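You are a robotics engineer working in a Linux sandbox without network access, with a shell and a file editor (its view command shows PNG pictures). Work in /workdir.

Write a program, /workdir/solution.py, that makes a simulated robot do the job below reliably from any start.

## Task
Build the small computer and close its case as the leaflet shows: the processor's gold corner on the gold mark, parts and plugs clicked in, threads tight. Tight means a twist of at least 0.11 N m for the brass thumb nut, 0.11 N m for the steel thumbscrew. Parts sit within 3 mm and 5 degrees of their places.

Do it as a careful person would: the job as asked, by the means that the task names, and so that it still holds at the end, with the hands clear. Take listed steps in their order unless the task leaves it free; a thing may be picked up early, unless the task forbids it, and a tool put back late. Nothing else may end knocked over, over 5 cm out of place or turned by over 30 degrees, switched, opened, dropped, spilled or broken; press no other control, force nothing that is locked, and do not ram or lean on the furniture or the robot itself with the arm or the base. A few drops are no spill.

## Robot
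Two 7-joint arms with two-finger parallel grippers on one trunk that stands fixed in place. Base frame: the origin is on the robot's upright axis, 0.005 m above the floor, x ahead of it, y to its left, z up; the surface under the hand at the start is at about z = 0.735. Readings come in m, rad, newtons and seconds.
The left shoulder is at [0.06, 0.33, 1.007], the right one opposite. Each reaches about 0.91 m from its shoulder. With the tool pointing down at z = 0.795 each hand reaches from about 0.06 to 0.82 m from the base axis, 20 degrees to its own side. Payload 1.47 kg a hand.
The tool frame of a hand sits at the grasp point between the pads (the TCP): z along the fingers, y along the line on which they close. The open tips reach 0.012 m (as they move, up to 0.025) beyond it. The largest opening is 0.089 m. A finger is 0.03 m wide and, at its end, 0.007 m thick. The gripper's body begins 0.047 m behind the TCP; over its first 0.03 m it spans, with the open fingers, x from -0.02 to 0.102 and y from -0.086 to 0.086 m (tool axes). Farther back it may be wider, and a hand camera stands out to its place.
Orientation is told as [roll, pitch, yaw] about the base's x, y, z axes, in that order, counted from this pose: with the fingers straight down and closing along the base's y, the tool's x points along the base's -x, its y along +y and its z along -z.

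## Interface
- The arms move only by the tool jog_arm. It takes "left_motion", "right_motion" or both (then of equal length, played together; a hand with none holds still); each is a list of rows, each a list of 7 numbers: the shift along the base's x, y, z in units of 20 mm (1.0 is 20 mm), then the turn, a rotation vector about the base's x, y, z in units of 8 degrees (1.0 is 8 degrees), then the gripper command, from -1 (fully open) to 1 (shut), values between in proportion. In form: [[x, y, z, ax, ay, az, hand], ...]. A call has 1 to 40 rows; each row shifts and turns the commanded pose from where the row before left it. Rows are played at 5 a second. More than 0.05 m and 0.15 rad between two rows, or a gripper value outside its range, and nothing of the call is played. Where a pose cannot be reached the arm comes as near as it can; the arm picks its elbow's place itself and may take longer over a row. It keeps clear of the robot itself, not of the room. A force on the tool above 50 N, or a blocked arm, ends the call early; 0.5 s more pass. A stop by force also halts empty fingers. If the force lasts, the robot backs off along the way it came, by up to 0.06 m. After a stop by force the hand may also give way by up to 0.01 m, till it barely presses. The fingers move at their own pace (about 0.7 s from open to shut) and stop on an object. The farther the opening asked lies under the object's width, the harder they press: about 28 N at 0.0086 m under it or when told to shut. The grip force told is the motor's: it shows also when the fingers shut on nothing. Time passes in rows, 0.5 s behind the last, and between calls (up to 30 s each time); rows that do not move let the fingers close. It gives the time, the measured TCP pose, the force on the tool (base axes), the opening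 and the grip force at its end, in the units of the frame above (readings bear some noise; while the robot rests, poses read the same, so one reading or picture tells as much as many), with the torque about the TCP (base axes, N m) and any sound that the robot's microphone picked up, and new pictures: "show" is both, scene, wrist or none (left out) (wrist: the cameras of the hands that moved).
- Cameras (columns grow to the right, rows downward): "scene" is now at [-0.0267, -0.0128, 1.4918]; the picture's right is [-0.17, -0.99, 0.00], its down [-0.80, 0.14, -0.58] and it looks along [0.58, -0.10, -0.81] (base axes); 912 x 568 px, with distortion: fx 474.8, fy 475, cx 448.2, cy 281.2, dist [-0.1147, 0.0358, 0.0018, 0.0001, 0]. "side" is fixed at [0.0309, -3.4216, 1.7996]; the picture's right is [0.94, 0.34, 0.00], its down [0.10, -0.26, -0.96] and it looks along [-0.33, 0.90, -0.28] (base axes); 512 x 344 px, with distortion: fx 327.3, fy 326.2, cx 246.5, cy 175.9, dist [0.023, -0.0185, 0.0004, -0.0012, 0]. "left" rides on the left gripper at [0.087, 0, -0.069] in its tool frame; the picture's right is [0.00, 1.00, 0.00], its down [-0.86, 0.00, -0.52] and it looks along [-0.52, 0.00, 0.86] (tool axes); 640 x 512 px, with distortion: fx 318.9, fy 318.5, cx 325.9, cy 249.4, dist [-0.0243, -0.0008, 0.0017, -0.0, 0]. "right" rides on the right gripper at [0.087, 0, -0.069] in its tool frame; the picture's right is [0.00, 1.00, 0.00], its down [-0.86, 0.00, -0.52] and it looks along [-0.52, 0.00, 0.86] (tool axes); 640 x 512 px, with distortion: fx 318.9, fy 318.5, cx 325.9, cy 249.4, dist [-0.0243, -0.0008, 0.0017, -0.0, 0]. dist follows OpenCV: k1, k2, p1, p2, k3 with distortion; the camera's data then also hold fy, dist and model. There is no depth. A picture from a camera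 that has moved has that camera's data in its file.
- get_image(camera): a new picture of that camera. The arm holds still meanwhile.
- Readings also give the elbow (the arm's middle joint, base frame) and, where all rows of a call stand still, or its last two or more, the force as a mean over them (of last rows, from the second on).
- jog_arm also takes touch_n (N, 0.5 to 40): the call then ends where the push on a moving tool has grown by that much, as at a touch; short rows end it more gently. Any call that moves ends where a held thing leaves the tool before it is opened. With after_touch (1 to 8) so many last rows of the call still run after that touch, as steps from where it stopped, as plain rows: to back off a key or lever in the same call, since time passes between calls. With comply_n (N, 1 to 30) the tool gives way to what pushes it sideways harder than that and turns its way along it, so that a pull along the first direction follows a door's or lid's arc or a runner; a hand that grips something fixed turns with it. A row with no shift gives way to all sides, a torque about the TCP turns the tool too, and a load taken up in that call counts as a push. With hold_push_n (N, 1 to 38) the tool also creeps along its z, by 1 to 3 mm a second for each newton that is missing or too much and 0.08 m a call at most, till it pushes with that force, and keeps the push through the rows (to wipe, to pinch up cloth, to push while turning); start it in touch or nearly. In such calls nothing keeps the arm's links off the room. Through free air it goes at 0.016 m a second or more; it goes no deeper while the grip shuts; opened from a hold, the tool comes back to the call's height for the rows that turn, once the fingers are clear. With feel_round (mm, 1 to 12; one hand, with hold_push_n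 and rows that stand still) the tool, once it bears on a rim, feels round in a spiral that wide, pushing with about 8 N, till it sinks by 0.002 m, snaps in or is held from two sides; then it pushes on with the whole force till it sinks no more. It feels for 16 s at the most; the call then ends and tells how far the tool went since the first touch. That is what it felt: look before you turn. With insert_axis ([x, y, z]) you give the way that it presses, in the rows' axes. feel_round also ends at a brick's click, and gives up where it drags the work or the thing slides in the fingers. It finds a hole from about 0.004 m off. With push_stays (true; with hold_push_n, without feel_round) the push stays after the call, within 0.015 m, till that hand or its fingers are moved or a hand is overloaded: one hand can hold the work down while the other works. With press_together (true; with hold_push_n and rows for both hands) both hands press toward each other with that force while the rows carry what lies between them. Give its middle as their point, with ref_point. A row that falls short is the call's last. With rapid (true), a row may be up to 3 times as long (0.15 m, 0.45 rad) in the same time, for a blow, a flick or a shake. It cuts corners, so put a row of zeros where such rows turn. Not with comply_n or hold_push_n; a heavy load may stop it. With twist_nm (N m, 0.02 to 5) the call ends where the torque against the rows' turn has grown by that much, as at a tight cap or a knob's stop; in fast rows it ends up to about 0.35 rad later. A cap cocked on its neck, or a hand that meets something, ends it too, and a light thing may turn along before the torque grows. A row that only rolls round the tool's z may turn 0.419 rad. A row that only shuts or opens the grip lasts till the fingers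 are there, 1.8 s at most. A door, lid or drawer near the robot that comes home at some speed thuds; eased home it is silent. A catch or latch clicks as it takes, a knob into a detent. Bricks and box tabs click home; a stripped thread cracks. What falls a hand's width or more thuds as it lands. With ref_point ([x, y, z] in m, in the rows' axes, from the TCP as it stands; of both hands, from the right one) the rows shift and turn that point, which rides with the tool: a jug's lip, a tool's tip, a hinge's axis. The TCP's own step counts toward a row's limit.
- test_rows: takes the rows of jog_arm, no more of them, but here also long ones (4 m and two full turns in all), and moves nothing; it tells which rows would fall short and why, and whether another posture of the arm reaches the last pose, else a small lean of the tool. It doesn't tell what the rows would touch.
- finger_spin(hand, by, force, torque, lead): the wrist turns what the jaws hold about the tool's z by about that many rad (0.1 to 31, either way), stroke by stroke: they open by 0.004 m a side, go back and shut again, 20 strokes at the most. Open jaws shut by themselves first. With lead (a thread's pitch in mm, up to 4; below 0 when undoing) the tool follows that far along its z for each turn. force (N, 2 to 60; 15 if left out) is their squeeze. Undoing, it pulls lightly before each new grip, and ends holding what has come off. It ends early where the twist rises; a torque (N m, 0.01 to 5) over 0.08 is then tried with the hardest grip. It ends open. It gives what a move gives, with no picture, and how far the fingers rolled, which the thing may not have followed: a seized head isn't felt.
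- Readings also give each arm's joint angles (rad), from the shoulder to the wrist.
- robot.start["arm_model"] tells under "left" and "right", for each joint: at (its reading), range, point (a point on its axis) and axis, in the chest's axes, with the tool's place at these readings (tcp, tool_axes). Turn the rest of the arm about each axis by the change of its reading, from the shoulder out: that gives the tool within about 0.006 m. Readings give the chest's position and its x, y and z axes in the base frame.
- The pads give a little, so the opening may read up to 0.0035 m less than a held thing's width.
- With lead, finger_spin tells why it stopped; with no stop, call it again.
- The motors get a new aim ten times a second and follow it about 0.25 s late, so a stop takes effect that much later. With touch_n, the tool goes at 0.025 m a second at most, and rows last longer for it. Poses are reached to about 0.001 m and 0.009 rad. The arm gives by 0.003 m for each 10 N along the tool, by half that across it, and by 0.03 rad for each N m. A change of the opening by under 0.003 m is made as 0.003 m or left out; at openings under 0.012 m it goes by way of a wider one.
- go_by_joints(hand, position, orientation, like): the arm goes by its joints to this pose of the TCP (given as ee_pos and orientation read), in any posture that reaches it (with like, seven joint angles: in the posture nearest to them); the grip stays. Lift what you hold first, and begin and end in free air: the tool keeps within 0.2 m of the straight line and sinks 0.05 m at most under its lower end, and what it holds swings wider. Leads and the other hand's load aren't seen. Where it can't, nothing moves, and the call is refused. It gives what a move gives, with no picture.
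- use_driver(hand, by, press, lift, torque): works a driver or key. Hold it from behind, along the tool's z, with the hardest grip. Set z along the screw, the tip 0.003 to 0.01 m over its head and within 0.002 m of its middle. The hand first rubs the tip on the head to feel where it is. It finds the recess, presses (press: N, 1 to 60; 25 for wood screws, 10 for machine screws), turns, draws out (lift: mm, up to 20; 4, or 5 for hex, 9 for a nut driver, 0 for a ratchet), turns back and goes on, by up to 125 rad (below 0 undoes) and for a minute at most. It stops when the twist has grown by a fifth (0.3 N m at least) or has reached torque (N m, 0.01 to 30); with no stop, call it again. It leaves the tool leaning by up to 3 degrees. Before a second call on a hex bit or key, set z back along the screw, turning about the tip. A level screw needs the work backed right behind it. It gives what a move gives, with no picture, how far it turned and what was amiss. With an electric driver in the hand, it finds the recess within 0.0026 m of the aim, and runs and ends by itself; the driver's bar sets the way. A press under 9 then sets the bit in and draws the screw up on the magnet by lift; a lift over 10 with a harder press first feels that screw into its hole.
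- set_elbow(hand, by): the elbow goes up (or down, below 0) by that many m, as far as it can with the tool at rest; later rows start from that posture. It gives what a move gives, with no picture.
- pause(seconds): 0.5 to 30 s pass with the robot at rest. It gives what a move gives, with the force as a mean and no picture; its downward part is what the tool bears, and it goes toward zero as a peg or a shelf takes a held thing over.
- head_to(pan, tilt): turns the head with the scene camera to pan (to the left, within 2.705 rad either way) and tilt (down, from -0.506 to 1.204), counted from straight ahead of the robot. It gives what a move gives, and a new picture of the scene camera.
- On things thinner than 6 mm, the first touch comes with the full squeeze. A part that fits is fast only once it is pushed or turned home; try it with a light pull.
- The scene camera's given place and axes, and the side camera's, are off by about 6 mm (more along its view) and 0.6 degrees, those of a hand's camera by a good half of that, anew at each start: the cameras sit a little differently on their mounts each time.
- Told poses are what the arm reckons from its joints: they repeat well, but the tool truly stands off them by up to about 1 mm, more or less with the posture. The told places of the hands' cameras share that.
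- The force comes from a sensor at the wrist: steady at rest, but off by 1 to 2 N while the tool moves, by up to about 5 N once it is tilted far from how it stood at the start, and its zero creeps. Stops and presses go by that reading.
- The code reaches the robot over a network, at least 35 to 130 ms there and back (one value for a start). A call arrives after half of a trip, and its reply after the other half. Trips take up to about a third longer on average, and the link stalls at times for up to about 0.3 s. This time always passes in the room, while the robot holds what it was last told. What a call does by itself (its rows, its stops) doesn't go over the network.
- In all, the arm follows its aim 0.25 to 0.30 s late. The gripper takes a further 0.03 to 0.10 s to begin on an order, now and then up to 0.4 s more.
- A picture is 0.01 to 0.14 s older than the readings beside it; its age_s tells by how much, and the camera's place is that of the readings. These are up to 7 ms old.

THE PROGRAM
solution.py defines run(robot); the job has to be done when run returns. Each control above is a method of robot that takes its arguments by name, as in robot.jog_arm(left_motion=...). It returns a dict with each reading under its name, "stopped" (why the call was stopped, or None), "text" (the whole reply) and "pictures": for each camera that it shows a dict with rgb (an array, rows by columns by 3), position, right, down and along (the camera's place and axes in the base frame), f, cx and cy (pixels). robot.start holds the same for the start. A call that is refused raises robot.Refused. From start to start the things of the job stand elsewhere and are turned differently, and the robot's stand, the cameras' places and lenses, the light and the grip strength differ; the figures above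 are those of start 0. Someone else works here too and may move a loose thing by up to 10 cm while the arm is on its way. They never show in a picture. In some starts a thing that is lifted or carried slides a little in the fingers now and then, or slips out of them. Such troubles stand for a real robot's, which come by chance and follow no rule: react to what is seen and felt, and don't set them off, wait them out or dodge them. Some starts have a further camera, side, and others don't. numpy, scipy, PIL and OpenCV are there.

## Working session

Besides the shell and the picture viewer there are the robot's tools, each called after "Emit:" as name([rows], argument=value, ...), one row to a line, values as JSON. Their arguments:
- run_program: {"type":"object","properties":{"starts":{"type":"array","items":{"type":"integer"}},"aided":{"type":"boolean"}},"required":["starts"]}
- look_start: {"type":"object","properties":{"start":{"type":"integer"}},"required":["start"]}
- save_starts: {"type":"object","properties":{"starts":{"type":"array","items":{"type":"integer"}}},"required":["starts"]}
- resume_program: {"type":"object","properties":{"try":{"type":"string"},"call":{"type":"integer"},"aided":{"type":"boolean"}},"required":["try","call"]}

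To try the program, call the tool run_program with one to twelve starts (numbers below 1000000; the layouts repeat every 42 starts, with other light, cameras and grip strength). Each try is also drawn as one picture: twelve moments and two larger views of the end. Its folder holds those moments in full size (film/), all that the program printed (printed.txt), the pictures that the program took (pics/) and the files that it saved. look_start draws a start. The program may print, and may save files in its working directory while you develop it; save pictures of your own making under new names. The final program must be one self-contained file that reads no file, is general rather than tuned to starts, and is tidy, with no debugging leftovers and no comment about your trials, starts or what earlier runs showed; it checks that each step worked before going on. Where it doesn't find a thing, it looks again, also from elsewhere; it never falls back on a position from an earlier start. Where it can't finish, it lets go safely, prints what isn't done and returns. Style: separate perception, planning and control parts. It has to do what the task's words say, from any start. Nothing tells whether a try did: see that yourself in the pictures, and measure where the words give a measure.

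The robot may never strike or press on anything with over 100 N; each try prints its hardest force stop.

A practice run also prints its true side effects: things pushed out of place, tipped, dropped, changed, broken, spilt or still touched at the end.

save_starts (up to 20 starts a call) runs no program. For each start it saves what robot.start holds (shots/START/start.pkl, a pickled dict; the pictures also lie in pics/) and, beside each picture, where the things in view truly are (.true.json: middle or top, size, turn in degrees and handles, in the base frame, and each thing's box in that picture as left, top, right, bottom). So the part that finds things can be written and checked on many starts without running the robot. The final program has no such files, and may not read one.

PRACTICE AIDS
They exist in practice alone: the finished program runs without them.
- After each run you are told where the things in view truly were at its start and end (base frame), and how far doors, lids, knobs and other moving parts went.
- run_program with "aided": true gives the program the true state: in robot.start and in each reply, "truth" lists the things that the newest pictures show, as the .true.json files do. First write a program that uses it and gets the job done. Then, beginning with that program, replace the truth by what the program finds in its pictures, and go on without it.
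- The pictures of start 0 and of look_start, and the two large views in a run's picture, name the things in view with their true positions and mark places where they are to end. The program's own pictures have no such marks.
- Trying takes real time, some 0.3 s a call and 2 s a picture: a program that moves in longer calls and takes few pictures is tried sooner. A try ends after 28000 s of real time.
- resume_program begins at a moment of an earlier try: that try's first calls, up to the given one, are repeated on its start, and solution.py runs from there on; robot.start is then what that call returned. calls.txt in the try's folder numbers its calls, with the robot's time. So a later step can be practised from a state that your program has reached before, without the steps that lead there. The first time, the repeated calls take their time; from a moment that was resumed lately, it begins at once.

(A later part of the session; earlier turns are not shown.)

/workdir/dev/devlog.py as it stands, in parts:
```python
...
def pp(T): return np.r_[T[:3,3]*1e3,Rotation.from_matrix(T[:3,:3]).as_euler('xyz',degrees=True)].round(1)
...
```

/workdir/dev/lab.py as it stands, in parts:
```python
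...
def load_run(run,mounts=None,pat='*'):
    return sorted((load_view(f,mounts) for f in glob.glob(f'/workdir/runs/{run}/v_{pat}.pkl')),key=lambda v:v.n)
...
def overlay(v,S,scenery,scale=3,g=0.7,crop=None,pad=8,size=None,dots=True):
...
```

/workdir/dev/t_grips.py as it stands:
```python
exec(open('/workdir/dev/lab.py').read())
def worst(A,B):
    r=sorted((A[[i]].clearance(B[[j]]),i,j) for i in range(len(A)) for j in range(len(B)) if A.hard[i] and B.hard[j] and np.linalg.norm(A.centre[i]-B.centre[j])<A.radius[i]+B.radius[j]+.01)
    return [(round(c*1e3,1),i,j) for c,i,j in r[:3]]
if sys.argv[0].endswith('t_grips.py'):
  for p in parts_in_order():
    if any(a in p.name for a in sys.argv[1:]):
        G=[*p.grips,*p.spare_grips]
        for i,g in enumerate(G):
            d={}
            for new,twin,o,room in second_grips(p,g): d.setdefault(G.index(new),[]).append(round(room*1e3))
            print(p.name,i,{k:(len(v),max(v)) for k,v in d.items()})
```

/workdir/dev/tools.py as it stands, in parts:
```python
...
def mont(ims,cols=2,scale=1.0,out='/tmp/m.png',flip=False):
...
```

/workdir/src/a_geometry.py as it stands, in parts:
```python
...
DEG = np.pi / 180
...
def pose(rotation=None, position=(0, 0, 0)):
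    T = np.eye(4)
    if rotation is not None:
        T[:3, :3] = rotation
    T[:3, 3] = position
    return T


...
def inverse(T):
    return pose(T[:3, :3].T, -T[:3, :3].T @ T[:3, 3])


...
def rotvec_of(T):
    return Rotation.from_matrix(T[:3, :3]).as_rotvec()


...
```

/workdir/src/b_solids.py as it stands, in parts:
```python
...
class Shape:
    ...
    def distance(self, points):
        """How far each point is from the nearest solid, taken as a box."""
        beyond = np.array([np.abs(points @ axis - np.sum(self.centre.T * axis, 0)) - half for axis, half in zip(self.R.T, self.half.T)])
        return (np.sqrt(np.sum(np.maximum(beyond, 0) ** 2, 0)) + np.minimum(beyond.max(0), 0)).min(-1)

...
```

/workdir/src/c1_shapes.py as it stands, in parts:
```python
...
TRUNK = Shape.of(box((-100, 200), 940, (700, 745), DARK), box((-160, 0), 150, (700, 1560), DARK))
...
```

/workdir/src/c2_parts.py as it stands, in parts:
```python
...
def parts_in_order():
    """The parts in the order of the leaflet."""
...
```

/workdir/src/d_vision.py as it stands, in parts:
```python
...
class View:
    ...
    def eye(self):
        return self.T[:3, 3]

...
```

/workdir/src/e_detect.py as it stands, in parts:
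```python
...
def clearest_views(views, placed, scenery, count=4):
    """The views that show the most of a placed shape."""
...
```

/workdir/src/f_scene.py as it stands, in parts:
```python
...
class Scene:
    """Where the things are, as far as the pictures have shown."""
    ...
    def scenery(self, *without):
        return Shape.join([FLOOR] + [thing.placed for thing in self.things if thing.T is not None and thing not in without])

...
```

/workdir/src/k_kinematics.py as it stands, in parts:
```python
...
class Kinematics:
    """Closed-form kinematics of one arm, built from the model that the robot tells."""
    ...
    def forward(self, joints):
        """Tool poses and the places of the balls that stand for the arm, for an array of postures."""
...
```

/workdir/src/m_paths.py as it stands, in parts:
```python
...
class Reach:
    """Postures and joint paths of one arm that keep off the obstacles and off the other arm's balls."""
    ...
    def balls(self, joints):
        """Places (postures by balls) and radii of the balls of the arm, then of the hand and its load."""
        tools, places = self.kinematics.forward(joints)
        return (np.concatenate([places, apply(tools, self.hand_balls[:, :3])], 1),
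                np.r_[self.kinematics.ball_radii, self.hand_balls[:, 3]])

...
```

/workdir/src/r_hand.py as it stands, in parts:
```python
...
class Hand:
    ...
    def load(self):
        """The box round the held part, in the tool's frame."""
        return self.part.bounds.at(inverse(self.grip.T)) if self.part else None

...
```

```bash
cd /workdir && cat > /tmp/q.py <<'E'
exec(open('/workdir/dev/lab.py').read())
from scipy.optimize import nnls
D,P=pickle.load(open('runs/013_start0/stiff.pkl','rb'))
st=pickle.load(open(f'shots/0/start.pkl','rb'))
chest=pose(Rotation.from_matrix(np.array(st["chest axes"]).T).as_matrix(), st["chest position"])
K={s:Kinematics(st['arm_model'][s],chest) for s in('left','right')}
E=np.array([(p['T']-p['tag'][2])[:2,3]*1e3 for p in P]).reshape(-1,5,2); print('rms by iteration',np.sqrt((E**2).sum(2).mean(0)),'max',np.sqrt((E**2).sum(2)).max(0))
R=np.array([rotvec_of(p['T']@inverse(p['aim']))/DEG for p in P]); print('rot rms',np.sqrt((R**2).mean(0)))
print(np.sqrt((E**2).sum(2)).round(1).T)
for d in D[:36]:
    if d['tag']=='free': F0,M0=d['F'],d['M']
    if d['tag']=='touch': T0=d['T']
    if d['tag']!='free': print(d['side'][0],d['tag'],'mv',((d['T']-T0)[:3,3]*1e3).round(1),'e',((d['T']-d['aim'])[:3,3]*1e3).round(1),(rotvec_of(d['T']@inverse(d['aim']))/DEG).round(1),(d['F']-F0).round(1),(d['M']-M0).round(3))
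E
python3 /tmp/q.py; grep -i stop runs/013_start0/log.txt | grep -v TOUCH | cut -c1-300
```

```text
rms by iteration [0.44 0.52 0.67 0.49 0.53] max [0.73 1.01 1.39 1.01 1.  ]
rot rms [0.08 0.1  0.06]
[[0.3 0.4 0.6 0.4 0.6 0.1 0.3 0.2 0.3 0.7 0.3 0.5 0.4 0.2 0.6 0.7 0.5 0.1 0.1 0.4]
 [0.3 0.8 0.5 0.4 1.  0.1 0.3 0.2 0.2 0.7 0.6 0.6 0.3 0.3 0.8 0.3 0.8 0.  0.2 0.4]
 [0.8 0.1 0.5 0.8 0.3 0.1 1.2 0.8 0.2 0.7 0.4 0.4 1.4 0.7 0.5 0.4 0.9 0.  0.1 0.8]
 [0.1 0.4 0.6 0.2 0.3 0.1 0.5 0.3 0.1 0.7 0.4 0.5 0.8 0.2 0.5 1.  0.9 0.  0.2 0.3]
 [0.4 0.1 0.5 0.  0.6 0.2 0.5 0.4 0.2 0.8 0.5 0.2 0.7 0.2 1.  1.  0.8 0.  0.5 0.3]]
l touch mv [0. 0. 0.] e [0. 0. 0.] [0. 0. 0.] [-0.2 -0.1  0.1] [0.03 0.01 0.  ]
l (3, 0, 0) mv [ 0.4 -0.1  0. ] e [ 0.4 -0.1  3. ] [ 0.1 -0.1  0.1] [-2.2  0.4  4.5] [0.1  0.03 0.04]
l (6, 0, 0) mv [ 0.6 -0.2 -0.1] e [ 0.6 -0.2  5.9] [ 0.1 -0.   0.1] [-5.6  1.4  9.6] [0.1  0.11 0.05]
l (6, 2, 0) mv [ 0.4 -0.1 -0.1] e [ 2.3 -0.6  5.9] [-0.  -0.3  0.1] [-1.6  0.5  7.7] [0.12 0.04 0.04]
l (12, 4, 0) mv [ 0.2 -0.1 -0.1] e [ 4.1 -1.2 11.9] [-0.1 -0.8  0.1] [ 0.  -0.7 14.2] [0.16 0.02 0.05]
l (12, 4, 1.5) mv [ 0.3 -0.1 -0.1] e [ 3.7 -2.6 11.9] [-0.1 -0.7  0. ] [-2.2 -1.2 14.8] [0.17 0.06 0.07]
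l (12, 4, -1.5) mv [ 0.2 -0.1 -0.1] e [ 4.5  0.3 11.9] [-0.  -0.8  0. ] [ 0.1  1.4 14.3] [ 0.15  0.03 -0.01]
l (12, 6, 0) mv [ 0.1 -0.1 -0.1] e [ 5.9 -1.7 11.9] [-0.1 -1.  -0.1] [ 2.  -1.  13.3] [ 0.15 -0.01  0.03]
l (12, 2, 0) mv [ 0.3 -0.1 -0.1] e [ 2.2 -0.6 11.9] [-0.  -0.5  0. ] [-4.4  1.4 15.8] [0.18 0.15 0.  ]
l (20, 6, 0) mv [ 0.2 -0.1 -0.1] e [ 6.  -1.7 19.9] [-0.  -0.9 -0.1] [-5.6  1.1 25.7] [0.23 0.22 0.03]
l (20, 6, 2) mv [ 0.2 -0.1 -0.1] e [ 5.4 -3.6 19.9] [-0.1 -0.9 -0.1] [-5.7 -0.8 25.6] [0.25 0.21 0.09]
l (20, 9, -2) mv [-0.1 -0.1 -0.2] e [ 9.1 -0.6 19.8] [-0.1 -1.6  0. ] [ 3.2  1.3 22.3] [ 0.21  0.01 -0.05]
l (20, 3, 0) mv [ 0.4 -0.1 -0.3] e [ 3.3 -0.9 19.7] [-0.  -0.6  0. ] [-9.8  2.2 27.4] [0.24 0.31 0.02]
l (28, 9, 0) mv [ 0.1 -0.1 -0.3] e [ 8.8 -2.5 27.7] [-0.  -1.4 -0.1] [-7.6  2.1 35.8] [0.31 0.3  0.02]
l (10, 3, 0) mv [ 0.3 -0.1  0. ] e [ 3.2 -0.9 10. ] [-0.  -0.5 -0.1] [-2.4  0.  12.6] [0.16 0.12 0.04]
l (3, 1, 0) mv [ 0.4 -0.1  0. ] e [ 1.4 -0.4  3. ] [-0.  -0.2  0. ] [-0.5  0.4  3.8] [0.08 0.04 0.02]
l (0, 0, 0) mv [ 0.4 -0.2  0. ] e [ 0.4 -0.2  0. ] [-0.   0.  -0.1] [-0.2  0.   0.3] [0.01 0.03 0.01]
l touch mv [0. 0. 0.] e [0. 0. 0.] [0. 0. 0.] [ 0.6 -0.2  0.4] [0.03 0.06 0.  ]
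l (3, 0, 0) mv [-0.1  0.  -0.1] e [-0.1  0.   2.9] [ 0.   0.1 -0. ] [-2.1  1.2  6.9] [ 0.03  0.17 -0.02]
l (6, 0, 0) mv [-0.1  0.  -0.1] e [-0.1  0.   5.9] [ 0.1  0.1 -0. ] [-5.1  2.5 13.8] [ 0.06  0.25 -0.01]
l (6, 2, 0) mv [-0.1  0.1 -0.1] e [ 1.8 -0.7  5.9] [-0.  0. -0.] [-1.2  1.6 11.7] [ 0.05  0.26 -0.03]
l (12, 4, 0) mv [-0.1  0.1 -0.1] e [ 3.6 -1.4 11.9] [-0.2 -0.1  0. ] [-3.1  1.6 22.9] [ 0.06  0.46 -0.02]
l (12, 4, 1.5) mv [-0.1  0.1 -0.1] e [ 3.  -2.8 11.9] [-0.2  0.1  0. ] [-5.2  0.5 23.7] [0.02 0.46 0.02]
l (12, 4, -1.5) mv [-0.1  0.1 -0.1] e [ 4.2 -0.  11.9] [-0.1 -0.1  0. ] [-2.9  3.2 23.2] [ 0.09  0.46 -0.07]
l (12, 6, 0) mv [-0.2  0.1 -0.1] e [ 5.4 -2.2 11.9] [-0.2 -0.2  0. ] [-1.5  1.3 22.2] [ 0.04  0.42 -0.02]
l (12, 2, 0) mv [-0.1  0.1 -0.1] e [ 1.8 -0.7 11.9] [-0.1  0.1  0. ] [-6.8  2.4 25. ] [0.07 0.45 0.  ]
l (20, 6, 0) mv [-0.1  0.1 -0.1] e [ 5.5 -2.2 19.9] [-0.2 -0.1  0. ] [-8.8  4.5 40. ] [ 0.13  0.69 -0.03]
l (20, 6, 2) mv [-0.1  0.2 -0.1] e [ 4.7 -3.9 19.9] [-0.3 -0.1  0. ] [-9.2  1.2 39.6] [0.07 0.7  0.05]
l (20, 9, -2) mv [-0.3  0.1  0. ] e [ 8.8 -1.4 20. ] [-0.3 -0.5  0. ] [-1.8  4.6 36.5] [ 0.15  0.63 -0.11]
l (20, 3, 0) mv [ 0.   0.  -0.1] e [ 2.8 -1.1 19.9] [-0.  0.  0.] [-14.8   5.8  43.3] [ 0.17  0.62 -0.01]
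l (28, 9, 0) mv [0.4 0.3 0. ] e [0. 0. 0.] [0. 0. 0.] [-1.7  0.6  3.7] [0.07 0.04 0.01]
l (10, 3, 0) mv [ 0.4  0.3 -0.1] e [ 3.2 -0.8  9.9] [-0.3 -0.1 -0. ] [-3.4  2.6 21. ] [ 0.07  0.42 -0.04]
l (3, 1, 0) mv [ 0.4  0.3 -0.1] e [ 1.3 -0.1  2.9] [-0.2  0.  -0. ] [-1.7  1.   9.4] [ 0.03  0.22 -0.01]
l (0, 0, 0) mv [0.4 0.3 0. ] e [0.4 0.3 0. ] [-0.2  0.  -0. ] [-0.7  0.2  3.4] [ 0.    0.11 -0.01]
      #101 t=147.8 L jog  p [471.  162.7 759.2] err [ 8.7 -3.1 28. ] F [-2.   0.6  4. ] w 0.0 stopped in row 3 (left hand): the force on the tool passed its limit at 53 N (the readings are from after the stop) {'stops so far': '1, the hardest at 53 N'}
      #102 t=149.7 L jog  p [471.  162.7 759.1] err [ 3.2 -0.8  9.9] F [-3.7  2.6 21.3] w 0.0  {'stops so far': '1, the hardest at 53 N'}
      #103 t=151.4 L jog  p [471.  162.7 759.1] err [ 1.3 -0.1  2.9] F [-2.   1.   9.7] w 0.0  {'stops so far': '1, the hardest at 53 N'}
      #104 t=152.8 L jog  p [471.  162.7 759.2] err [0.4 0.3 0. ] F [-1.   0.2  3.7] w 0.0  {'stops so far': '1, the hardest at 53 N'}
      #105 t=153.9 L jog  p [470.  160.1 777.8] err [ 0.   0.1 -0.8] F [0.  0.1 0.1] w 0.0  {'stops so far': '1, the hardest at 53 N'}
      #106 t=155.0 L jog  p [469.5 160.4 838.2] err [-0.5  0.4 -0.4] F [-0.1 -0.1  0.5] w 0.0  {'stops so far': '1, the hardest at 53 N'}
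      #107 t=156.8 L go_  p [ 400.   340.5 1130.2] err [-0.   0.5  0.2] F [0.  0.1 0. ] w 0.0  {'stops so far': '1, the hardest at 53 N'}
      #108 t=158.5 R jog  p [ 400.1 -429.9 1129.7] err [ 0.1  0.1 -0.3] F [-0.4 -0.1  0.3] w 0.0  {'stops so far': '1, the hardest at 53 N'}
      #109 t=161.7 R go_  p [ 739.8 -239.9  868.2] err [-0.2  0.1 -0.4] F [-0.2  0.6  0.4] w 0.0  {'stops so far': '1, the hardest at 53 N'}
      #110 t=162.7 R go_  p [ 740.1 -240.   799.2] err [ 0.1 -0.   0.6] F [-0.3  0.1  0.2] w 0.0  {'stops so far': '1, the hardest at 53 N'}
      #111 t=163.8 R jog  p [ 739.9 -239.9  778.2] err [-0.1  0.1 -0.4] F [-0.7  0.   0.4] w 0.0  {'stops so far': '1, the hardest at 53 N'}
      #112 t=164.8 R jog  p [ 739.9 -240.1  779. ] err [-0.1 -0.1  0.4] F [-0.7  0.3  0.4] w 0.0  {'stops so far': '1, the hardest at 53 N'}
      #113 t=166.4 R jog  p [ 739.7 -237.6  770.6] err [-0.  -0.3 -0. ] F [-0.4  0.4  0.4] w 0.0  {'stops so far': '1, the hardest at 53 N'}
      #114 t=167.7 R jog  p [ 739.9 -236.7  770.6] err [ 0.1  0.2 -0. ] F [-0.4  0.2  0.5] w 0.0  {'stops so far': '1, the hardest at 53 N'}
      #115 t=169.0 R jog  p [ 739.7 -237.7  770.6] err [ 0.1 -0.2 -0. ] F [-0.3  0.3  0.4] w 0.0  {'stops so far': '1, the hardest at 53 N'}
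      #116 t=170.3 R jog  p [ 739.7 -237.7  770.5] err [ 0.  -0.6 -0.1] F [-0.4  0.3  0.4] w 0.0  {'stops so far': '1, the hardest at 53 N'}
      #117 t=171.8 R jog  p [ 739.5 -237.7  766.3] err [-0.2 -0.6 -0.3] F [-0.3  0.1  0.4] w 0.0  {'stops so far': '1, the hardest at 53 N'}
      #118 t=172.8 R jog  p [ 740.  -240.1  778.7] err [ 0.  -0.1  0.1] F [-0.4  0.5  0.3] w 0.0  {'stops so far': '1, the hardest at 53 N'}
      #119 t=174.5 R jog  p [ 738.7 -239.8  770.6] err [ 0.  -0.5 -0. ] F [-0.3  0.3  0.2] w 0.0  {'stops so far': '1, the hardest at 53 N'}
      #120 t=175.7 R jog  p [ 738.9 -238.7  769.6] err [ 0.3  0.1 -0.5] F [-0.6  0.5  0.2] w 0.0  {'stops so far': '1, the hardest at 53 N'}
      #121 t=176.9 R jog  p [ 738.6 -239.7  769.6] err [ 0.2 -0.3 -0. ] F [-0.7  0.4  0.1] w 0.0  {'stops so far': '1, the hardest at 53 N'}
      #122 t=178.2 R jog  p [ 738.8 -239.8  768.3] err [ 0.3 -0.8 -0.8] F [-0.4  0.4  0.1] w 0.0  {'stops so far': '1, the hardest at 53 N'}
      #123 t=179.7 R jog  p [ 738.8 -239.5  764.7] err [ 0.3 -0.5 -0.4] F [-0.4  0.3  0. ] w 0.0  {'stops so far': '1, the hardest at 53 N'}
      #124 t=180.7 R jog  p [ 739.9 -239.8  778.4] err [-0.1  0.2 -0.2] F [-0.5  0.4  0.5] w 0.0  {'stops so far': '1, the hardest at 53 N'}
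      #125 t=182.4 R jog  p [ 741.5 -240.   770. ] err [-0.3 -0.2 -0.6] F [-0.2  0.3  0.4] w 0.0  {'stops so far': '1, the hardest at 53 N'}
      #126 t=183.6 R jog  p [ 741.6 -240.   770.2] err [-0.5 -0.4 -0.4] F [0.  0.3 0.4] w 0.0  {'stops so far': '1, the hardest at 53 N'}
      #127 t=184.8 R jog  p [ 743.  -239.1  770.5] err [ 0.7  0.3 -0.1] F [-0.3  0.2  0.1] w 0.0  {'stops so far': '1, the hardest at 53 N'}
      #128 t=186.1 R jog  p [ 741.  -240.   770.3] err [-0.1  0.1 -0.3] F [-0.1  0.2  0.3] w 0.0  {'stops so far': '1, the hardest at 53 N'}
      #129 t=187.5 R jog  p [ 741.2 -240.1  766.7] err [0.1 0.  0.1] F [-0.3  0.3  0. ] w 0.0  {'stops so far': '1, the hardest at 53 N'}
      #130 t=188.6 R jog  p [ 740.3 -239.9  778.8] err [0.3 0.1 0.2] F [-0.1  0.3  0.4] w 0.0  {'stops so far': '1, the hardest at 53 N'}
      #131 t=190.2 R jog  p [ 738.4 -242.   770.4] err [-0.1 -0.2 -0.2] F [-0.2  0.4  0.2] w 0.0  {'stops so far': '1, the hardest at 53 N'}
      #132 t=191.5 R jog  p [ 738.3 -242.1  769.4] err [-0.3 -0.4 -0.7] F [-0.3  0.4  0.2] w 0.0  {'stops so far': '1, the hardest at 53 N'}
      #133 t=192.7 R jog  p [ 738.6 -241.1  769.6] err [-0.2  0.3 -0. ] F [-0.3  0.5  0.2] w 0.0  {'stops so far': '1, the hardest at 53 N'}
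      #134 t=194.0 R jog  p [ 738.4 -242.   768.4] err [-0.4  0.2 -0.7] F [-0.3  0.5  0.1] w 0.0  {'stops so far': '1, the hardest at 53 N'}
      #135 t=195.4 R jog  p [ 738.6 -242.   764.3] err [-0.2  0.2 -0.8] F [ 0.   0.3 -0.2] w 0.0  {'stops so far': '1, the hardest at 53 N'}
      #136 t=196.5 R jog  p [ 739.5 -240.1  777.7] err [-0.5 -0.1 -0.9] F [-0.1  0.4  0. ] w 0.0  {'stops so far': '1, the hardest at 53 N'}
      #137 t=198.1 R jog  p [ 738.7 -239.1  770.4] err [-0.4  0.5 -0.2] F [-0.2  0.4 -0.2] w 0.0  {'stops so far': '1, the hardest at 53 N'}
      #138 t=199.4 R jog  p [ 739.6 -240.2  770.6] err [ 0.1 -0.2 -0. ] F [-0.2  0.4 -0.1] w 0.0  {'stops so far': '1, the hardest at 53 N'}
      #139 t=200.6 R jog  p [ 738.7 -239.2  770.4] err [-0.3  0.2 -0.2] F [-0.1  0.1 -0.2] w 0.0  {'stops so far': '1, the hardest at 53 N'}
      #140 t=201.9 R jog  p [ 738.7 -239.2  770.4] err [-0.6  0.5 -0.2] F [ 0.   0.1 -0.2] w 0.0  {'stops so far': '1, the hardest at 53 N'}
      #141 t=203.3 R jog  p [ 739.7 -240.3  766.1] err [ 0.4 -0.6 -0.5] F [-0.1  0.3  0.3] w 0.0  {'stops so far': '1, the hardest at 53 N'}
      #143 t=206.7 R jog  p [ 739.7 -239.9  758.5] err [0.3 0.  3. ] F [-2.3 -0.1  4.6] w 0.0  {'stops so far': '1, the hardest at 53 N'}
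      #144 t=208.2 R jog  p [ 740.2 -239.7  758.7] err [0.8 0.2 6.2] F [-5.  -0.4  8.9] w 0.0  {'stops so far': '1, the hardest at 53 N'}
      #145 t=209.6 R jog  p [ 739.9 -239.7  758.7] err [2.5 0.5 6.2] F [1.5 0.8 6.8] w 0.0  {'stops so far': '1, the hardest at 53 N'}
      #146 t=211.3 R jog  p [ 739.8 -239.7  758.7] err [ 4.4  0.7 12.2] F [ 0.7  0.  13.1] w 0.0  {'stops so far': '1, the hardest at 53 N'}
      #147 t=212.7 R jog  p [ 739.8 -239.7  758.7] err [ 4.6 -0.8 12.2] F [ 0.1 -1.1 13.4] w 0.0  {'stops so far': '1, the hardest at 53 N'}
      #148 t=214.2 R jog  p [ 739.8 -239.8  758.7] err [ 4.2  2.1 12.2] F [-0.3  1.8 13.5] w 0.0  {'stops so far': '1, the hardest at 53 N'}
      #149 t=215.6 R jog  p [ 739.5 -239.7  758.7] err [ 6.   1.  12.2] F [ 3.8  1.1 11.8] w 0.0  {'stops so far': '1, the hardest at 53 N'}
      #150 t=217.1 R jog  p [ 739.8 -239.7  758.7] err [ 2.4  0.5 12.2] F [-3.7 -0.1 14.9] w 0.0  {'stops so far': '1, the hardest at 53 N'}
      #151 t=218.9 R jog  p [ 739.6 -239.7  758.7] err [ 6.1  1.  20.2] F [-4.1  0.  23.5] w 0.0  {'stops so far': '1, the hardest at 53 N'}
      #152 t=220.4 R jog  p [ 739.5 -239.7  758.7] err [ 6.3 -1.  20.2] F [-3.  -2.  23.1] w 0.0  {'stops so far': '1, the hardest at 53 N'}
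      #153 t=222.0 R jog  p [ 739.3 -239.8  758.7] err [ 8.6  3.3 20.2] F [ 2.   2.9 20.6] w 0.0  {'stops so far': '1, the hardest at 53 N'}
      #154 t=223.7 R jog  p [ 739.8 -239.7  758.7] err [ 3.4  0.6 20.2] F [-9.5 -1.1 26.1] w 0.0  {'stops so far': '1, the hardest at 53 N'}
      #155 t=225.6 R jog  p [ 739.3 -239.7  758.7] err [ 8.8  1.4 28.2] F [-5.3  0.  32.2] w 0.0  {'stops so far': '1, the hardest at 53 N'}
      #156 t=227.8 R jog  p [ 739.7 -239.7  758.7] err [ 3.3  0.6 10.2] F [ 0.2  0.4 11.4] w 0.0  {'stops so far': '1, the hardest at 53 N'}
      #157 t=229.5 R jog  p [ 739.5 -239.9  758.7] err [1.1 0.1 3.2] F [1.4 0.9 3.7] w 0.0  {'stops so far': '1, the hardest at 53 N'}
      #158 t=230.9 R jog  p [ 739.4 -240.   758.7] err [ 0.  -0.1  0.2] F [-0.5  0.4  0.7] w 0.0  {'stops so far': '1, the hardest at 53 N'}
      #159 t=232.0 R jog  p [ 740.1 -240.3  778.6] err [ 0.1 -0.3 -0. ] F [-0.1  0.2  0.4] w 0.0  {'stops so far': '1, the hardest at 53 N'}
      #160 t=233.0 R jog  p [ 740.2 -240.4  799.1] err [ 0.2 -0.4  0.5] F [0.3 0.1 0.9] w 0.0  {'stops so far': '1, the hardest at 53 N'}
      #161 t=235.7 R go_  p [ 619.8 -237.1 1019.7] err [-0.6 -0.4  0.5] F [0.1 0.4 0.2] w 0.0  {'stops so far': '1, the hardest at 53 N'}
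      #162 t=237.4 R go_  p [469.2 160.6 839.1] err [-0.8  0.6  0.5] F [-0.3  0.   0.4] w 0.0  {'stops so far': '1, the hardest at 53 N'}
      #163 t=238.9 R jog  p [469.9 159.5 778.6] err [-0.1 -0.5 -0. ] F [-0.4  0.2  0.5] w 0.0  {'stops so far': '1, the hardest at 53 N'}
      #164 t=239.9 R jog  p [469.8 159.5 779. ] err [-0.2 -0.5  0.4] F [-0.4  0.1  0.5] w 0.0  {'stops so far': '1, the hardest at 53 N'}
      #165 t=241.6 R jog  p [467.9 160.3 770.4] err [-0.1  0.7 -0.2] F [0.  0.2 0.2] w 0.0  {'stops so far': '1, the hardest at 53 N'}
      #166 t=242.8 R jog  p [467.8 159.3 770.8] err [-0.3  0.4  0.2] F [0.2 0.2 0.2] w 0.0  {'stops so far': '1, the hardest at 53 N'}
      #167 t=244.1 R jog  p [467.7 159.3 770.8] err [-0.5  0.2  0.2] F [0.2 0.1 0.3] w 0.0  {'stops so far': '1, the hardest at 53 N'}
      #168 t=245.4 R jog  p [468.9 160.  770.5] err [ 0.4  0.6 -0.1] F [0.  0.2 0.4] w 0.0  {'stops so far': '1, the hardest at 53 N'}
      #169 t=246.8 R jog  p [468.8 159.  766.3] err [ 0.3 -0.4 -0.3] F [-0.1 -0.1  0.1] w 0.0  {'stops so far': '1, the hardest at 53 N'}
      #170 t=247.9 R jog  p [469.8 160.4 778.5] err [-0.2  0.4 -0.1] F [-0.5  0.2  0.5] w 0.0  {'stops so far': '1, the hardest at 53 N'}
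      #171 t=249.5 R jog  p [470.2 161.2 770.4] err [ 0.5  0.1 -0.2] F [-0.7  0.2  0.4] w 0.0  {'stops so far': '1, the hardest at 53 N'}
      #172 t=250.8 R jog  p [469.1 161.6 770.5] err [-0.1  0.6  0.4] F [-0.4  0.   0.4] w 0.0  {'stops so far': '1, the hardest at 53 N'}
      #173 t=252.0 R jog  p [469.9 160.2 769.6] err [ 0.2 -0.2 -0. ] F [-0.4  0.1  0.4] w 0.0  {'stops so far': '1, the hardest at 53 N'}
      #174 t=253.3 R jog  p [469.2 161.8 768.4] err [-0.3  0.5 -0.7] F [-0.2  0.4  0.6] w 0.0  {'stops so far': '1, the hardest at 53 N'}
      #175 t=254.8 R jog  p [469.2 161.7 765.6] err [-0.3  0.4  0.5] F [-0.2  0.   0.8] w 0.0  {'stops so far': '1, the hardest at 53 N'}
      #176 t=255.8 R jog  p [469.8 160.3 778.9] err [-0.2  0.3  0.3] F [-0.4  0.5  0.6] w 0.0  {'stops so far': '1, the hardest at 53 N'}
      #177 t=257.4 R jog  p [470.3 160.7 769.9] err [-0.1 -0.  -0.7] F [-0.1  0.3  0.6] w 0.0  {'stops so far': '1, the hardest at 53 N'}
      #178 t=258.7 R jog  p [470.4 160.7 769.9] err [-0.2 -0.  -0.7] F [0.  0.3 0.7] w 0.0  {'stops so far': '1, the hardest at 53 N'}
      #179 t=259.9 R jog  p [470.4 160.7 769.9] err [-0.2 -0.  -0.7] F [-0.1  0.3  0.7] w 0.0  {'stops so far': '1, the hardest at 53 N'}
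      #180 t=261.2 R jog  p [470.4 160.7 769.9] err [-0.2 -0.  -0.7] F [-0.1  0.4  0.7] w 0.0  {'stops so far': '1, the hardest at 53 N'}
      #181 t=262.6 R jog  p [470.4 160.7 766. ] err [-0.2 -0.  -0.6] F [-0.2  0.1  0.4] w 0.0  {'stops so far': '1, the hardest at 53 N'}
      #182 t=263.7 R jog  p [470.3 160.4 778.4] err [ 0.3  0.4 -0.2] F [-0.2  0.1  0. ] w 0.0  {'stops so far': '1, the hardest at 53 N'}
      #183 t=265.4 R jog  p [468.7 159.8 769.5] err [ 0.   0.1 -1.1] F [-0.1  0.4  0.5] w 0.0  {'stops so far': '1, the hardest at 53 N'}
      #184 t=266.6 R jog  p [468.7 159.9 769.7] err [ 0.   0.2 -0.4] F [-0.1  0.3  0.6] w 0.0  {'stops so far': '1, the hardest at 53 N'}
      #185 t=267.9 R jog  p [468.7 159.8 768.8] err [ 0.   0.3 -0.8] F [0.  0.3 0.7] w 0.0  {'stops so far': '1, the hardest at 53 N'}
      #186 t=269.2 R jog  p [468.7 159.9 768.9] err [ 0.   0.4 -0.2] F [0.  0.4 0.6] w 0.0  {'stops so far': '1, the hardest at 53 N'}
      #187 t=270.6 R jog  p [468.8 160.2 764.7] err [ 0.1  0.7 -0.4] F [ 0.  -0.1  0.4] w 0.0  {'stops so far': '1, the hardest at 53 N'}
      #188 t=271.7 R jog  p [469.9 160.3 778.5] err [-0.1  0.3 -0.1] F [0.  0.3 0.3] w 0.0  {'stops so far': '1, the hardest at 53 N'}
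      #189 t=273.4 R jog  p [471.9 163.2 770. ] err [ 0.3  0.2 -0.6] F [0.1 0.3 0.4] w 0.0  {'stops so far': '1, the hardest at 53 N'}
      #190 t=274.6 R jog  p [471.9 163.2 770.2] err [ 0.7  0.4 -0.4] F [0.2 0.3 0.2] w 0.0  {'stops so far': '1, the hardest at 53 N'}
      #191 t=275.9 R jog  p [470.8 163.2 769.9] err [-0.1  0.6 -0.7] F [0.1 0.5 0.3] w 0.0  {'stops so far': '1, the hardest at 53 N'}
      #192 t=277.1 R jog  p [471.9 162.9 769.7] err [ 0.2  0.6 -0.9] F [-0.1  0.4  0.1] w 0.0  {'stops so far': '1, the hardest at 53 N'}
      #193 t=278.6 R jog  p [471.8 162.8 766. ] err [ 0.1  0.5 -0.6] F [-0.2  0.4  0.3] w 0.0  {'stops so far': '1, the hardest at 53 N'}
      #195 t=281.8 R jog  p [471.6 162.2 758.8] err [0. 0. 3.] F [-2.3 -1.9  5.6] w 0.0  {'stops so far': '1, the hardest at 53 N'}
      #196 t=283.3 R jog  p [471.7 162.3 758.8] err [0.1 0.1 6. ] F [-4.2 -4.2 10.3] w 0.0  {'stops so far': '1, the hardest at 53 N'}
      #197 t=284.7 R jog  p [471.7 162.3 758.9] err [1.4 1.6 6.1] F [-0.8  0.   8.1] w 0.0  {'stops so far': '1, the hardest at 53 N'}
      #198 t=286.4 R jog  p [471.6 162.2 758.8] err [ 2.6  3.1 12. ] F [-2.1 -2.1 16.3] w 0.0  {'stops so far': '1, the hardest at 53 N'}
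      #199 t=287.8 R jog  p [471.6 162.2 758.9] err [ 3.7  2.1 12.1] F [-0.7 -1.7 15.8] w 0.0  {'stops so far': '1, the hardest at 53 N'}
      #200 t=289.3 R jog  p [471.7 162.2 758.9] err [ 1.5  4.  12.1] F [-2.3 -0.6 15.9] w 0.0  {'stops so far': '1, the hardest at 53 N'}
      #201 t=290.7 R jog  p [471.5 162.1 759. ] err [ 3.7  4.5 12.2] F [ 1.1  1.9 14.1] w 0.0  {'stops so far': '1, the hardest at 53 N'}
      #202 t=292.2 R jog  p [471.7 162.3 758.8] err [ 1.4  1.6 12. ] F [-4.2 -4.4 17.4] w 0.0  {'stops so far': '1, the hardest at 53 N'}
      #203 t=294.1 R jog  p [471.6 162.2 758.9] err [ 3.8  4.6 20.1] F [-3.7 -4.3 27. ] w 0.0  {'stops so far': '1, the hardest at 53 N'}
      #204 t=295.5 R jog  p [471.6 162.2 758.9] err [ 5.4  3.3 20.1] F [-2.  -5.2 26.8] w 0.0  {'stops so far': '1, the hardest at 53 N'}
      #205 t=297.2 R jog  p [471.5 162.  759. ] err [ 4.1  8.  20.2] F [-1.3  0.6 24.4] w 0.0  {'stops so far': '1, the hardest at 53 N'}
      #206 t=298.8 R jog  p [471.7 162.3 758.8] err [ 2.   2.4 20. ] F [ -8.3 -10.9  30.5] w 0.0  {'stops so far': '1, the hardest at 53 N'}
      #207 t=300.6 R jog  p [471.6 162.2 758.9] err [ 5.8  6.9 28.1] F [-5.1 -6.3 37.8] w 0.0  {'stops so far': '1, the hardest at 53 N'}
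      #208 t=302.9 R jog  p [471.7 162.3 758.8] err [ 2.   2.4 10. ] F [-3.1 -3.3 14.8] w 0.0  {'stops so far': '1, the hardest at 53 N'}
      #209 t=304.6 R jog  p [471.7 162.3 758.9] err [0.7 0.9 3.1] F [0.2 0.1 4.3] w 0.0  {'stops so far': '1, the hardest at 53 N'}
      #210 t=306.0 R jog  p [471.7 162.3 758.8] err [0.1 0.1 0. ] F [-0.4  0.3  0.6] w 0.0  {'stops so far': '1, the hardest at 53 N'}
      #211 t=307.1 R jog  p [470.1 160.7 778.5] err [ 0.1  0.7 -0.1] F [-0.4  0.1  0.1] w 0.0  {'stops so far': '1, the hardest at 53 N'}
```

```bash
cd /workdir
cat > /tmp/q.py <<'E'
exec(open('/workdir/dev/lab.py').read())
from scipy.optimize import nnls
D,P=pickle.load(open('runs/013_start0/stiff.pkl','rb'))
st=pickle.load(open(f'shots/0/start.pkl','rb'))
chest=pose(Rotation.from_matrix(np.array(st["chest axes"]).T).as_matrix(), st["chest position"])
K={s:Kinematics(st['arm_model'][s],chest) for s in('left','right')}
A=[];b=[];W=np.repeat((1e3,2/DEG),3)
for d in D:
    if d['tag']=='free': F0,M0=d['F'],d['M']; continue
    if d['tag']=='touch' or np.abs(d['T']-d['aim']).max()<1e-9: continue
    T=K[d['side']].forward(d['q']+np.vstack([np.zeros(7),1e-4*np.eye(7)]))[0]
    J=np.array([np.r_[(t-T[0])[:3,3],rotvec_of(t@inverse(T[0]))] for t in T[1:]]).T/1e-4
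    w=np.r_[d['F']-F0,d['M']-M0]; e=np.r_[(d['T']-d['aim'])[:3,3],rotvec_of(d['T']@inverse(d['aim']))]
    A.append(np.c_[J*(J.T@w),w*[1,1,0,0,0,0],w*[0,0,1,0,0,0],w*[0,0,0,1,1,1]]*W[:,None]); b.append(e*W)
A=np.vstack(A);b=np.concatenate(b)
for cols in (range(7),range(10)):
    x,res=nnls(A[:,cols],b); print((x*1e3).round(3),np.sqrt(((A[:,cols]@x-b).reshape(-1,6)**2).mean(0)))
m=1/np.array([1500,1500,1000,1000,1000,800,800]); A2=np.c_[A[:,:7]@m,A[:,7:]]; x,res=nnls(A2,b); print(x*[1,1e3,1e3,1e3],np.sqrt(((A2@x-b).reshape(-1,6)**2).mean(0)))
E
python3 /tmp/q.py
```

```text
[ 0.68  2.02  1.57  0.    4.71  2.62 12.2 ] [1.31 0.65 2.13 0.83 1.33 0.08]
[ 0.43  0.98  1.54  1.07  0.46  1.56  0.    0.18  0.28 27.91] [0.43 0.36 0.39 0.15 0.14 0.1 ]
[ 1.26  0.18  0.3  26.73] [0.45 0.35 0.44 0.14 0.15 0.09]
```

```bash
cd /workdir && cat dev/t_room.py; cat > /tmp/q.py <<'E'
exec(open('/workdir/dev/lab.py').read())
ims=[]
for r,names in (('012_start1',['rear thumb nut']),('012_start2',['front thumb nut','left thumbscrew','right thumbscrew'])):
    M,C=pickle.load(open(f'runs/{r}/cal.pkl','rb')); V=load_run(r,M,'*survey'); S=Scene(parts_in_order())
    for t,T in zip(S.things,pickle.load(open(f'runs/{r}/found.pkl','rb'))): t.T=T
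    for p in S.parts:
        if p.name in names and p.T is not None:
            print(r,p.name,pp(inverse(C)@p.T))
            for v in clearest_views(V,p.placed,S.scenery(p),2): ims.append(overlay(v,p.placed,S.scenery(p),size=300,pad=40))
mont(ims,4,1)
E
python3 /tmp/q.py
```

```text
# t_room.py run name : why a part has no stance
exec(open('/workdir/dev/t_grips.py').read()); exec(open('/workdir/dev/fake.py').read())
run=sys.argv[1]; R=Fake(int(run.split('start')[1])); B=Builder(R); S=B.scene; F=pickle.load(open(f'/workdir/runs/{run}/found.pkl','rb'))
for t,T in zip(S.things,F): t.T=T
for p in S.parts:
    if any(a in p.name for a in sys.argv[2:]):
        names=['floor']+[t.name for t in S.things if t is not p and t.T is not None for _ in range(len(t.shape))]; sc=S.scenery(p)
        print(p.name,pp(inverse(S.case.T)@p.T),'tilt',np.degrees(np.arccos(p.T[2,2])).round(1),'low',((p.placed.corners()[:,2].min()-S.level)*1e3).round(1))
        costs=B.planner.costs_to_seat(p); G=(*p.grips,*p.spare_grips); print([round(c,1) for c in costs.values()])
        for gi,g in list(enumerate(G))[::2]:
          for tw_ in p.twins:
            T=p.T@tw_@g.T
            if T[2,2]<-.3:
                w=worst(gripper_shape(g.width+.005).at(T),sc)
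                print(' ',gi,'z',T[2,2].round(2),[(c,i,names[j]) for c,i,j in w[:2]])
    p.T=S.case.T@p.seat
012_start1 rear thumb nut [-143.9  -26.4    4.    -0.1   82.7   91.6]
012_start2 front thumb nut [-189.9 -177.2    4.     0.1   82.7  -87.3]
012_start2 left thumbscrew [-208.7  202.7    9.   136.7   90.   -14.5]
```

View /tmp/m.png

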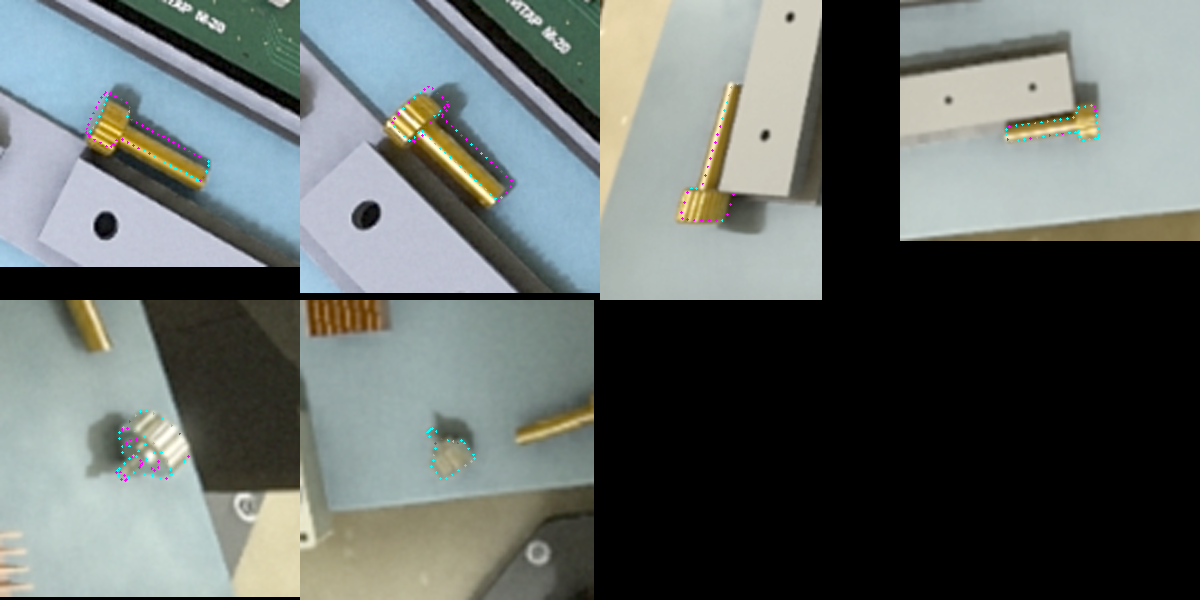

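```bash
cd /workdir && grep -h REFUSED runs/01[12]_*/log.txt | sed 's/  */ /g' | cut -c1-420 > /tmp/ref.txt; cat > /tmp/q.py <<'E'
exec(open('/workdir/dev/lab.py').read())
import re
st=pickle.load(open(f'shots/0/start.pkl','rb'))
chest=pose(Rotation.from_matrix(np.array(st["chest axes"]).T).as_matrix(), st["chest position"])
K={s:Kinematics(st['arm_model'][s],chest) for s in('left','right')}; print(K['left'].low,K['left'].high)
for l in open('/tmp/ref.txt'):
    side=l.split()[1]; arr=[np.array(x.replace(',',' ').split(),float) for x in re.findall(r'\[([^\]]*)\]',l)]
    if len(arr)<6: continue
    q0,q1=arr[0],arr[3]; oth='left' if side=='right' else 'right'; qo=arr[4 if oth=='left' else 5]
    P,r=Reach(K[side],None).balls(np.linspace(q0,q1,9)); O,ro=Reach(K[oth],None).balls(qo)
    base=np.array([K[side].shoulder-Z*h for h in (0,.1,.2)])
    d=np.linalg.norm(P[:,:,None]-base,axis=3).min(2)-r-0.07; idx=[1,6,7,8,9,10,11]+list(range(14,22))
    do=(np.linalg.norm(P[:,:,None]-O[0],axis=3)-ro).min(2)-r
    print(side,q0,q1,'\n  base',(d[:,idx].min(1)*1e3).round(),'other',(do.min(1)*1e3).round(),'trunk',((TRUNK.distance(P)-r).min(1)*1e3).round(),(TRUNK.distance(P)-r).argmin(1),P[-1,0],P[-1,1])
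E
python3 /tmp/q.py; python3 dev/t_room.py 012_start1 "rear thumb" | cut -c1-150 | head -40
```

```text
[-3.05 -2.02 -3.05 -0.05 -3.05 -1.66 -3.05] [3.05 2.06 3.05 3.16 3.05 3.11 3.05]
left [ 0.01  0.27 -0.14  2.19 -1.78 -0.73 -1.11] [ 0.24  0.21  0.05  1.94 -0.62  0.28  0.14] 
  base [234. 240. 246. 252. 258. 264. 269. 275. 280.] other [446. 446. 446. 446. 446. 444. 439. 434. 429.] trunk [129. 129. 128. 128. 127. 127. 127. 127. 127.] [2 2 2 2 2 2 2 2 2] [0.17 0.3  1.28] [0.48 0.21 1.16]
left [ 0.69 -0.29 -0.37  2.71 -0.46  0.17 -0.71] [ 0.53  0.35 -0.51  2.47 -1.27 -0.81  0.55] 
  base [124. 130. 137. 144. 151. 157. 164. 170. 177.] other [434. 434. 435. 428. 419. 413. 408. 405. 404.] trunk [136. 136. 135. 134. 133. 133. 132. 132. 131.] [2 2 2 2 2 2 2 2 2] [0.2  0.28 1.27] [0.39 0.32 0.98]
right [ 0.21 -0.56  0.09  2.67  0.62  0.48  0.38] [ 0.74 -0.13  0.14  3.13  0.9  -0.92  1.29] 
  base [133. 120. 107.  91.  73.  56.  38.  21.   4.] other [ 52.  49.  47.  50.  56.  62.  75.  92. 112.] trunk [123. 123. 121. 118. 114. 109. 104.  98.  91.] [4 5 5 5 5 5 5 5 5] [ 0.07 -0.32  1.3 ] [ 0.15 -0.22  0.98]
left [ 0.21  0.59  0.06  1.07  0.45  1.66 -1.2 ] [ 0.58  0.8   0.04  0.94 -0.06  1.32 -2.77] 
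  base [388. 389. 390. 391. 392. 393. 394. 395. 396.] other [86. 79. 77. 79. 83. 92. 86. 75. 69.] trunk [127. 127. 127. 127. 128. 129. 130. 131. 132.] [2 2 2 2 2 2 2 2 2] [0.27 0.19 1.17] [ 0.55 -0.01  1.19]
right [ 1.04 -0.7  -0.11  2.58  1.95 -0.87 -0.2 ] [ 1.59 -0.4  -0.94  3.15  0.84 -1.07 -0.64] 
  base [147. 135. 120.  99.  78.  57.  37.  18.  -1.] other [91. 84. 79. 76. 73. 79. 80. 70. 72.] trunk [150. 164. 174. 180. 183. 184. 178. 168. 159.] [8 8 8 8 8 1 6 6 6] [ 0.1  -0.41  1.29] [ 0.16 -0.24  0.99]
left [ 0.26  0.53  0.14  1.15  0.44  1.64 -1.11] [ 0.63  0.8   0.09  0.91 -0.11  1.36 -2.6 ] 
  base [382. 384. 387. 389. 391. 393. 395. 396. 398.] other [ 90.  85.  85.  88.  93. 103.  97.  86.  79.] trunk [127. 127. 127. 128. 129. 130. 131. 133. 134.] [2 2 2 2 2 2 2 2 2] [0.26 0.18 1.17] [ 0.53 -0.04  1.2 ]
right [0.3  0.7  0.28 1.22 0.37 1.28 0.51] [ 0.26  0.87  0.39  0.98 -0.31  1.34 -1.09] 
  base [376. 378. 381. 383. 386. 388. 390. 392. 394.] other [ 74.  79.  86.  96. 109. 122. 138. 159. 159.] trunk [185. 189. 192. 195. 197. 197. 197. 197. 197.] [4 4 4 4 2 2 2 2 2] [ 0.3  -0.25  1.16] [ 0.61 -0.07  1.15]
left [ 0.16 -0.49  0.17  2.57  0.73  0.61  0.39] [-0.01 -0.01  0.95  3.06  0.94 -0.97  1.33] 
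  base [141. 125. 109.  93.  77.  60.  44.  27.  11.] other [ 19.  23.  29.  43.  59.  73.  87. 102. 115.] trunk [127. 127. 127. 128. 128. 128. 129. 129. 130.] [2 2 2 2 2 2 2 2 2] [0.09 0.29 1.3 ] [0.15 0.2  0.97]
left [ 1.19  0.42  0.    2.57  1.23 -0.96  1.24] [-0.02 -0.01  0.96  3.05  0.94 -0.96  1.33] 
  base [131. 116. 102.  87.  72.  57.  43.  28.  13.] other [ 41.  45.  51.  58.  68.  77.  87.  99. 115.] trunk [ 98. 114. 118. 118. 119. 120. 123. 127. 130.] [ 0 12  1  8  8  8  8  8  2] [0.09 0.29 1.3 ] [0.16 0.2  0.97]
rear thumb nut [-143.9  -26.4    4.    -0.1   82.7   91.6] tilt 82.7 low -0.0
[0.7, 0.7, 3.5, 3.5, 3.5, 3.5, 6.3, 6.3, 6.4, 6.4, 6.4, 6.4, 6.4, 6.4, 0.7, 0.7, 3.5, 3.5, 3.5, 3.5, 6.3, 6.3, 6.3, 6.3, 6.3, 6.3, 6.3, 6.3]
  2 z -0.99 [(-1.9, 0, 'tray'), (-1.1, 2, 'tray')]
  2 z -0.86 [(-5.0, 1, 'bench'), (-4.1, 3, 'case')]
  2 z -0.5 [(-22.8, 10, 'case'), (-20.8, 10, 'case')]
  2 z -0.5 [(-16.4, 6, 'bench'), (-14.8, 0, 'tray')]
  2 z -0.86 [(-9.1, 2, 'tray'), (-6.0, 2, 'tray')]
  4 z -1.0 [(-1.7, 0, 'tray'), (-0.7, 2, 'tray')]
  4 z -0.87 [(-5.0, 3, 'case'), (-4.9, 1, 'bench')]
  4 z -0.51 [(-26.6, 10, 'case'), (-21.7, 10, 'case')]
  4 z -0.51 [(-16.9, 6, 'bench'), (-14.3, 10, 'right thumbscrew')]
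  4 z -0.87 [(-9.6, 2, 'tray'), (-6.7, 2, 'tray')]
  6 z -0.99 [(-6.4, 2, 'tray'), (-0.6, 0, 'tray')]
  6 z -0.86 [(-6.0, 3, 'case'), (-4.7, 1, 'bench')]
  6 z -0.5 [(-38.8, 11, 'cooler'), (-32.6, 11, 'cooler')]
  6 z -0.5 [(-15.9, 6, 'bench'), (-14.2, 2, 'tray')]
  6 z -0.86 [(-7.2, 2, 'tray'), (-6.9, 0, 'tray')]
  8 z -0.99 [(-0.4, 1, 'case'), (1.1, 1, 'bench')]
  8 z -0.86 [(-11.8, 1, 'bench'), (-11.0, 1, 'case')]
  8 z -0.5 [(-26.4, 11, 'cooler'), (-25.2, 11, 'cooler')]
  8 z -0.5 [(-7.1, 1, 'tray'), (-1.9, 1, 'bench')]
  8 z -0.86 [(-0.9, 1, 'bench'), (5.2, 1, 'tray')]
  10 z -0.99 [(-2.9, 1, 'tray'), (1.1, 1, 'bench')]
  10 z -0.86 [(-6.3, 1, 'bench'), (-1.5, 1, 'case')]
  10 z -0.5 [(-24.5, 11, 'cooler'), (-18.6, 11, 'cooler')]
  10 z -0.5 [(-18.1, 1, 'tray'), (-11.7, 3, 'tray')]
  10 z -0.86 [(-6.3, 1, 'bench'), (-5.8, 1, 'tray')]
  12 z -0.99 [(-7.3, 1, 'tray'), (-2.9, 1, 'tray')]
  12 z -0.86 [(-4.4, 1, 'tray'), (-0.9, 1, 'bench')]
  12 z -0.5 [(-20.0, 11, 'cooler'), (-7.6, 11, 'cooler')]
  12 z -0.5 [(-21.2, 1, 'tray'), (-20.8, 1, 'bench')]
  12 z -0.86 [(-16.8, 1, 'tray'), (-15.8, 1, 'tray')]
```

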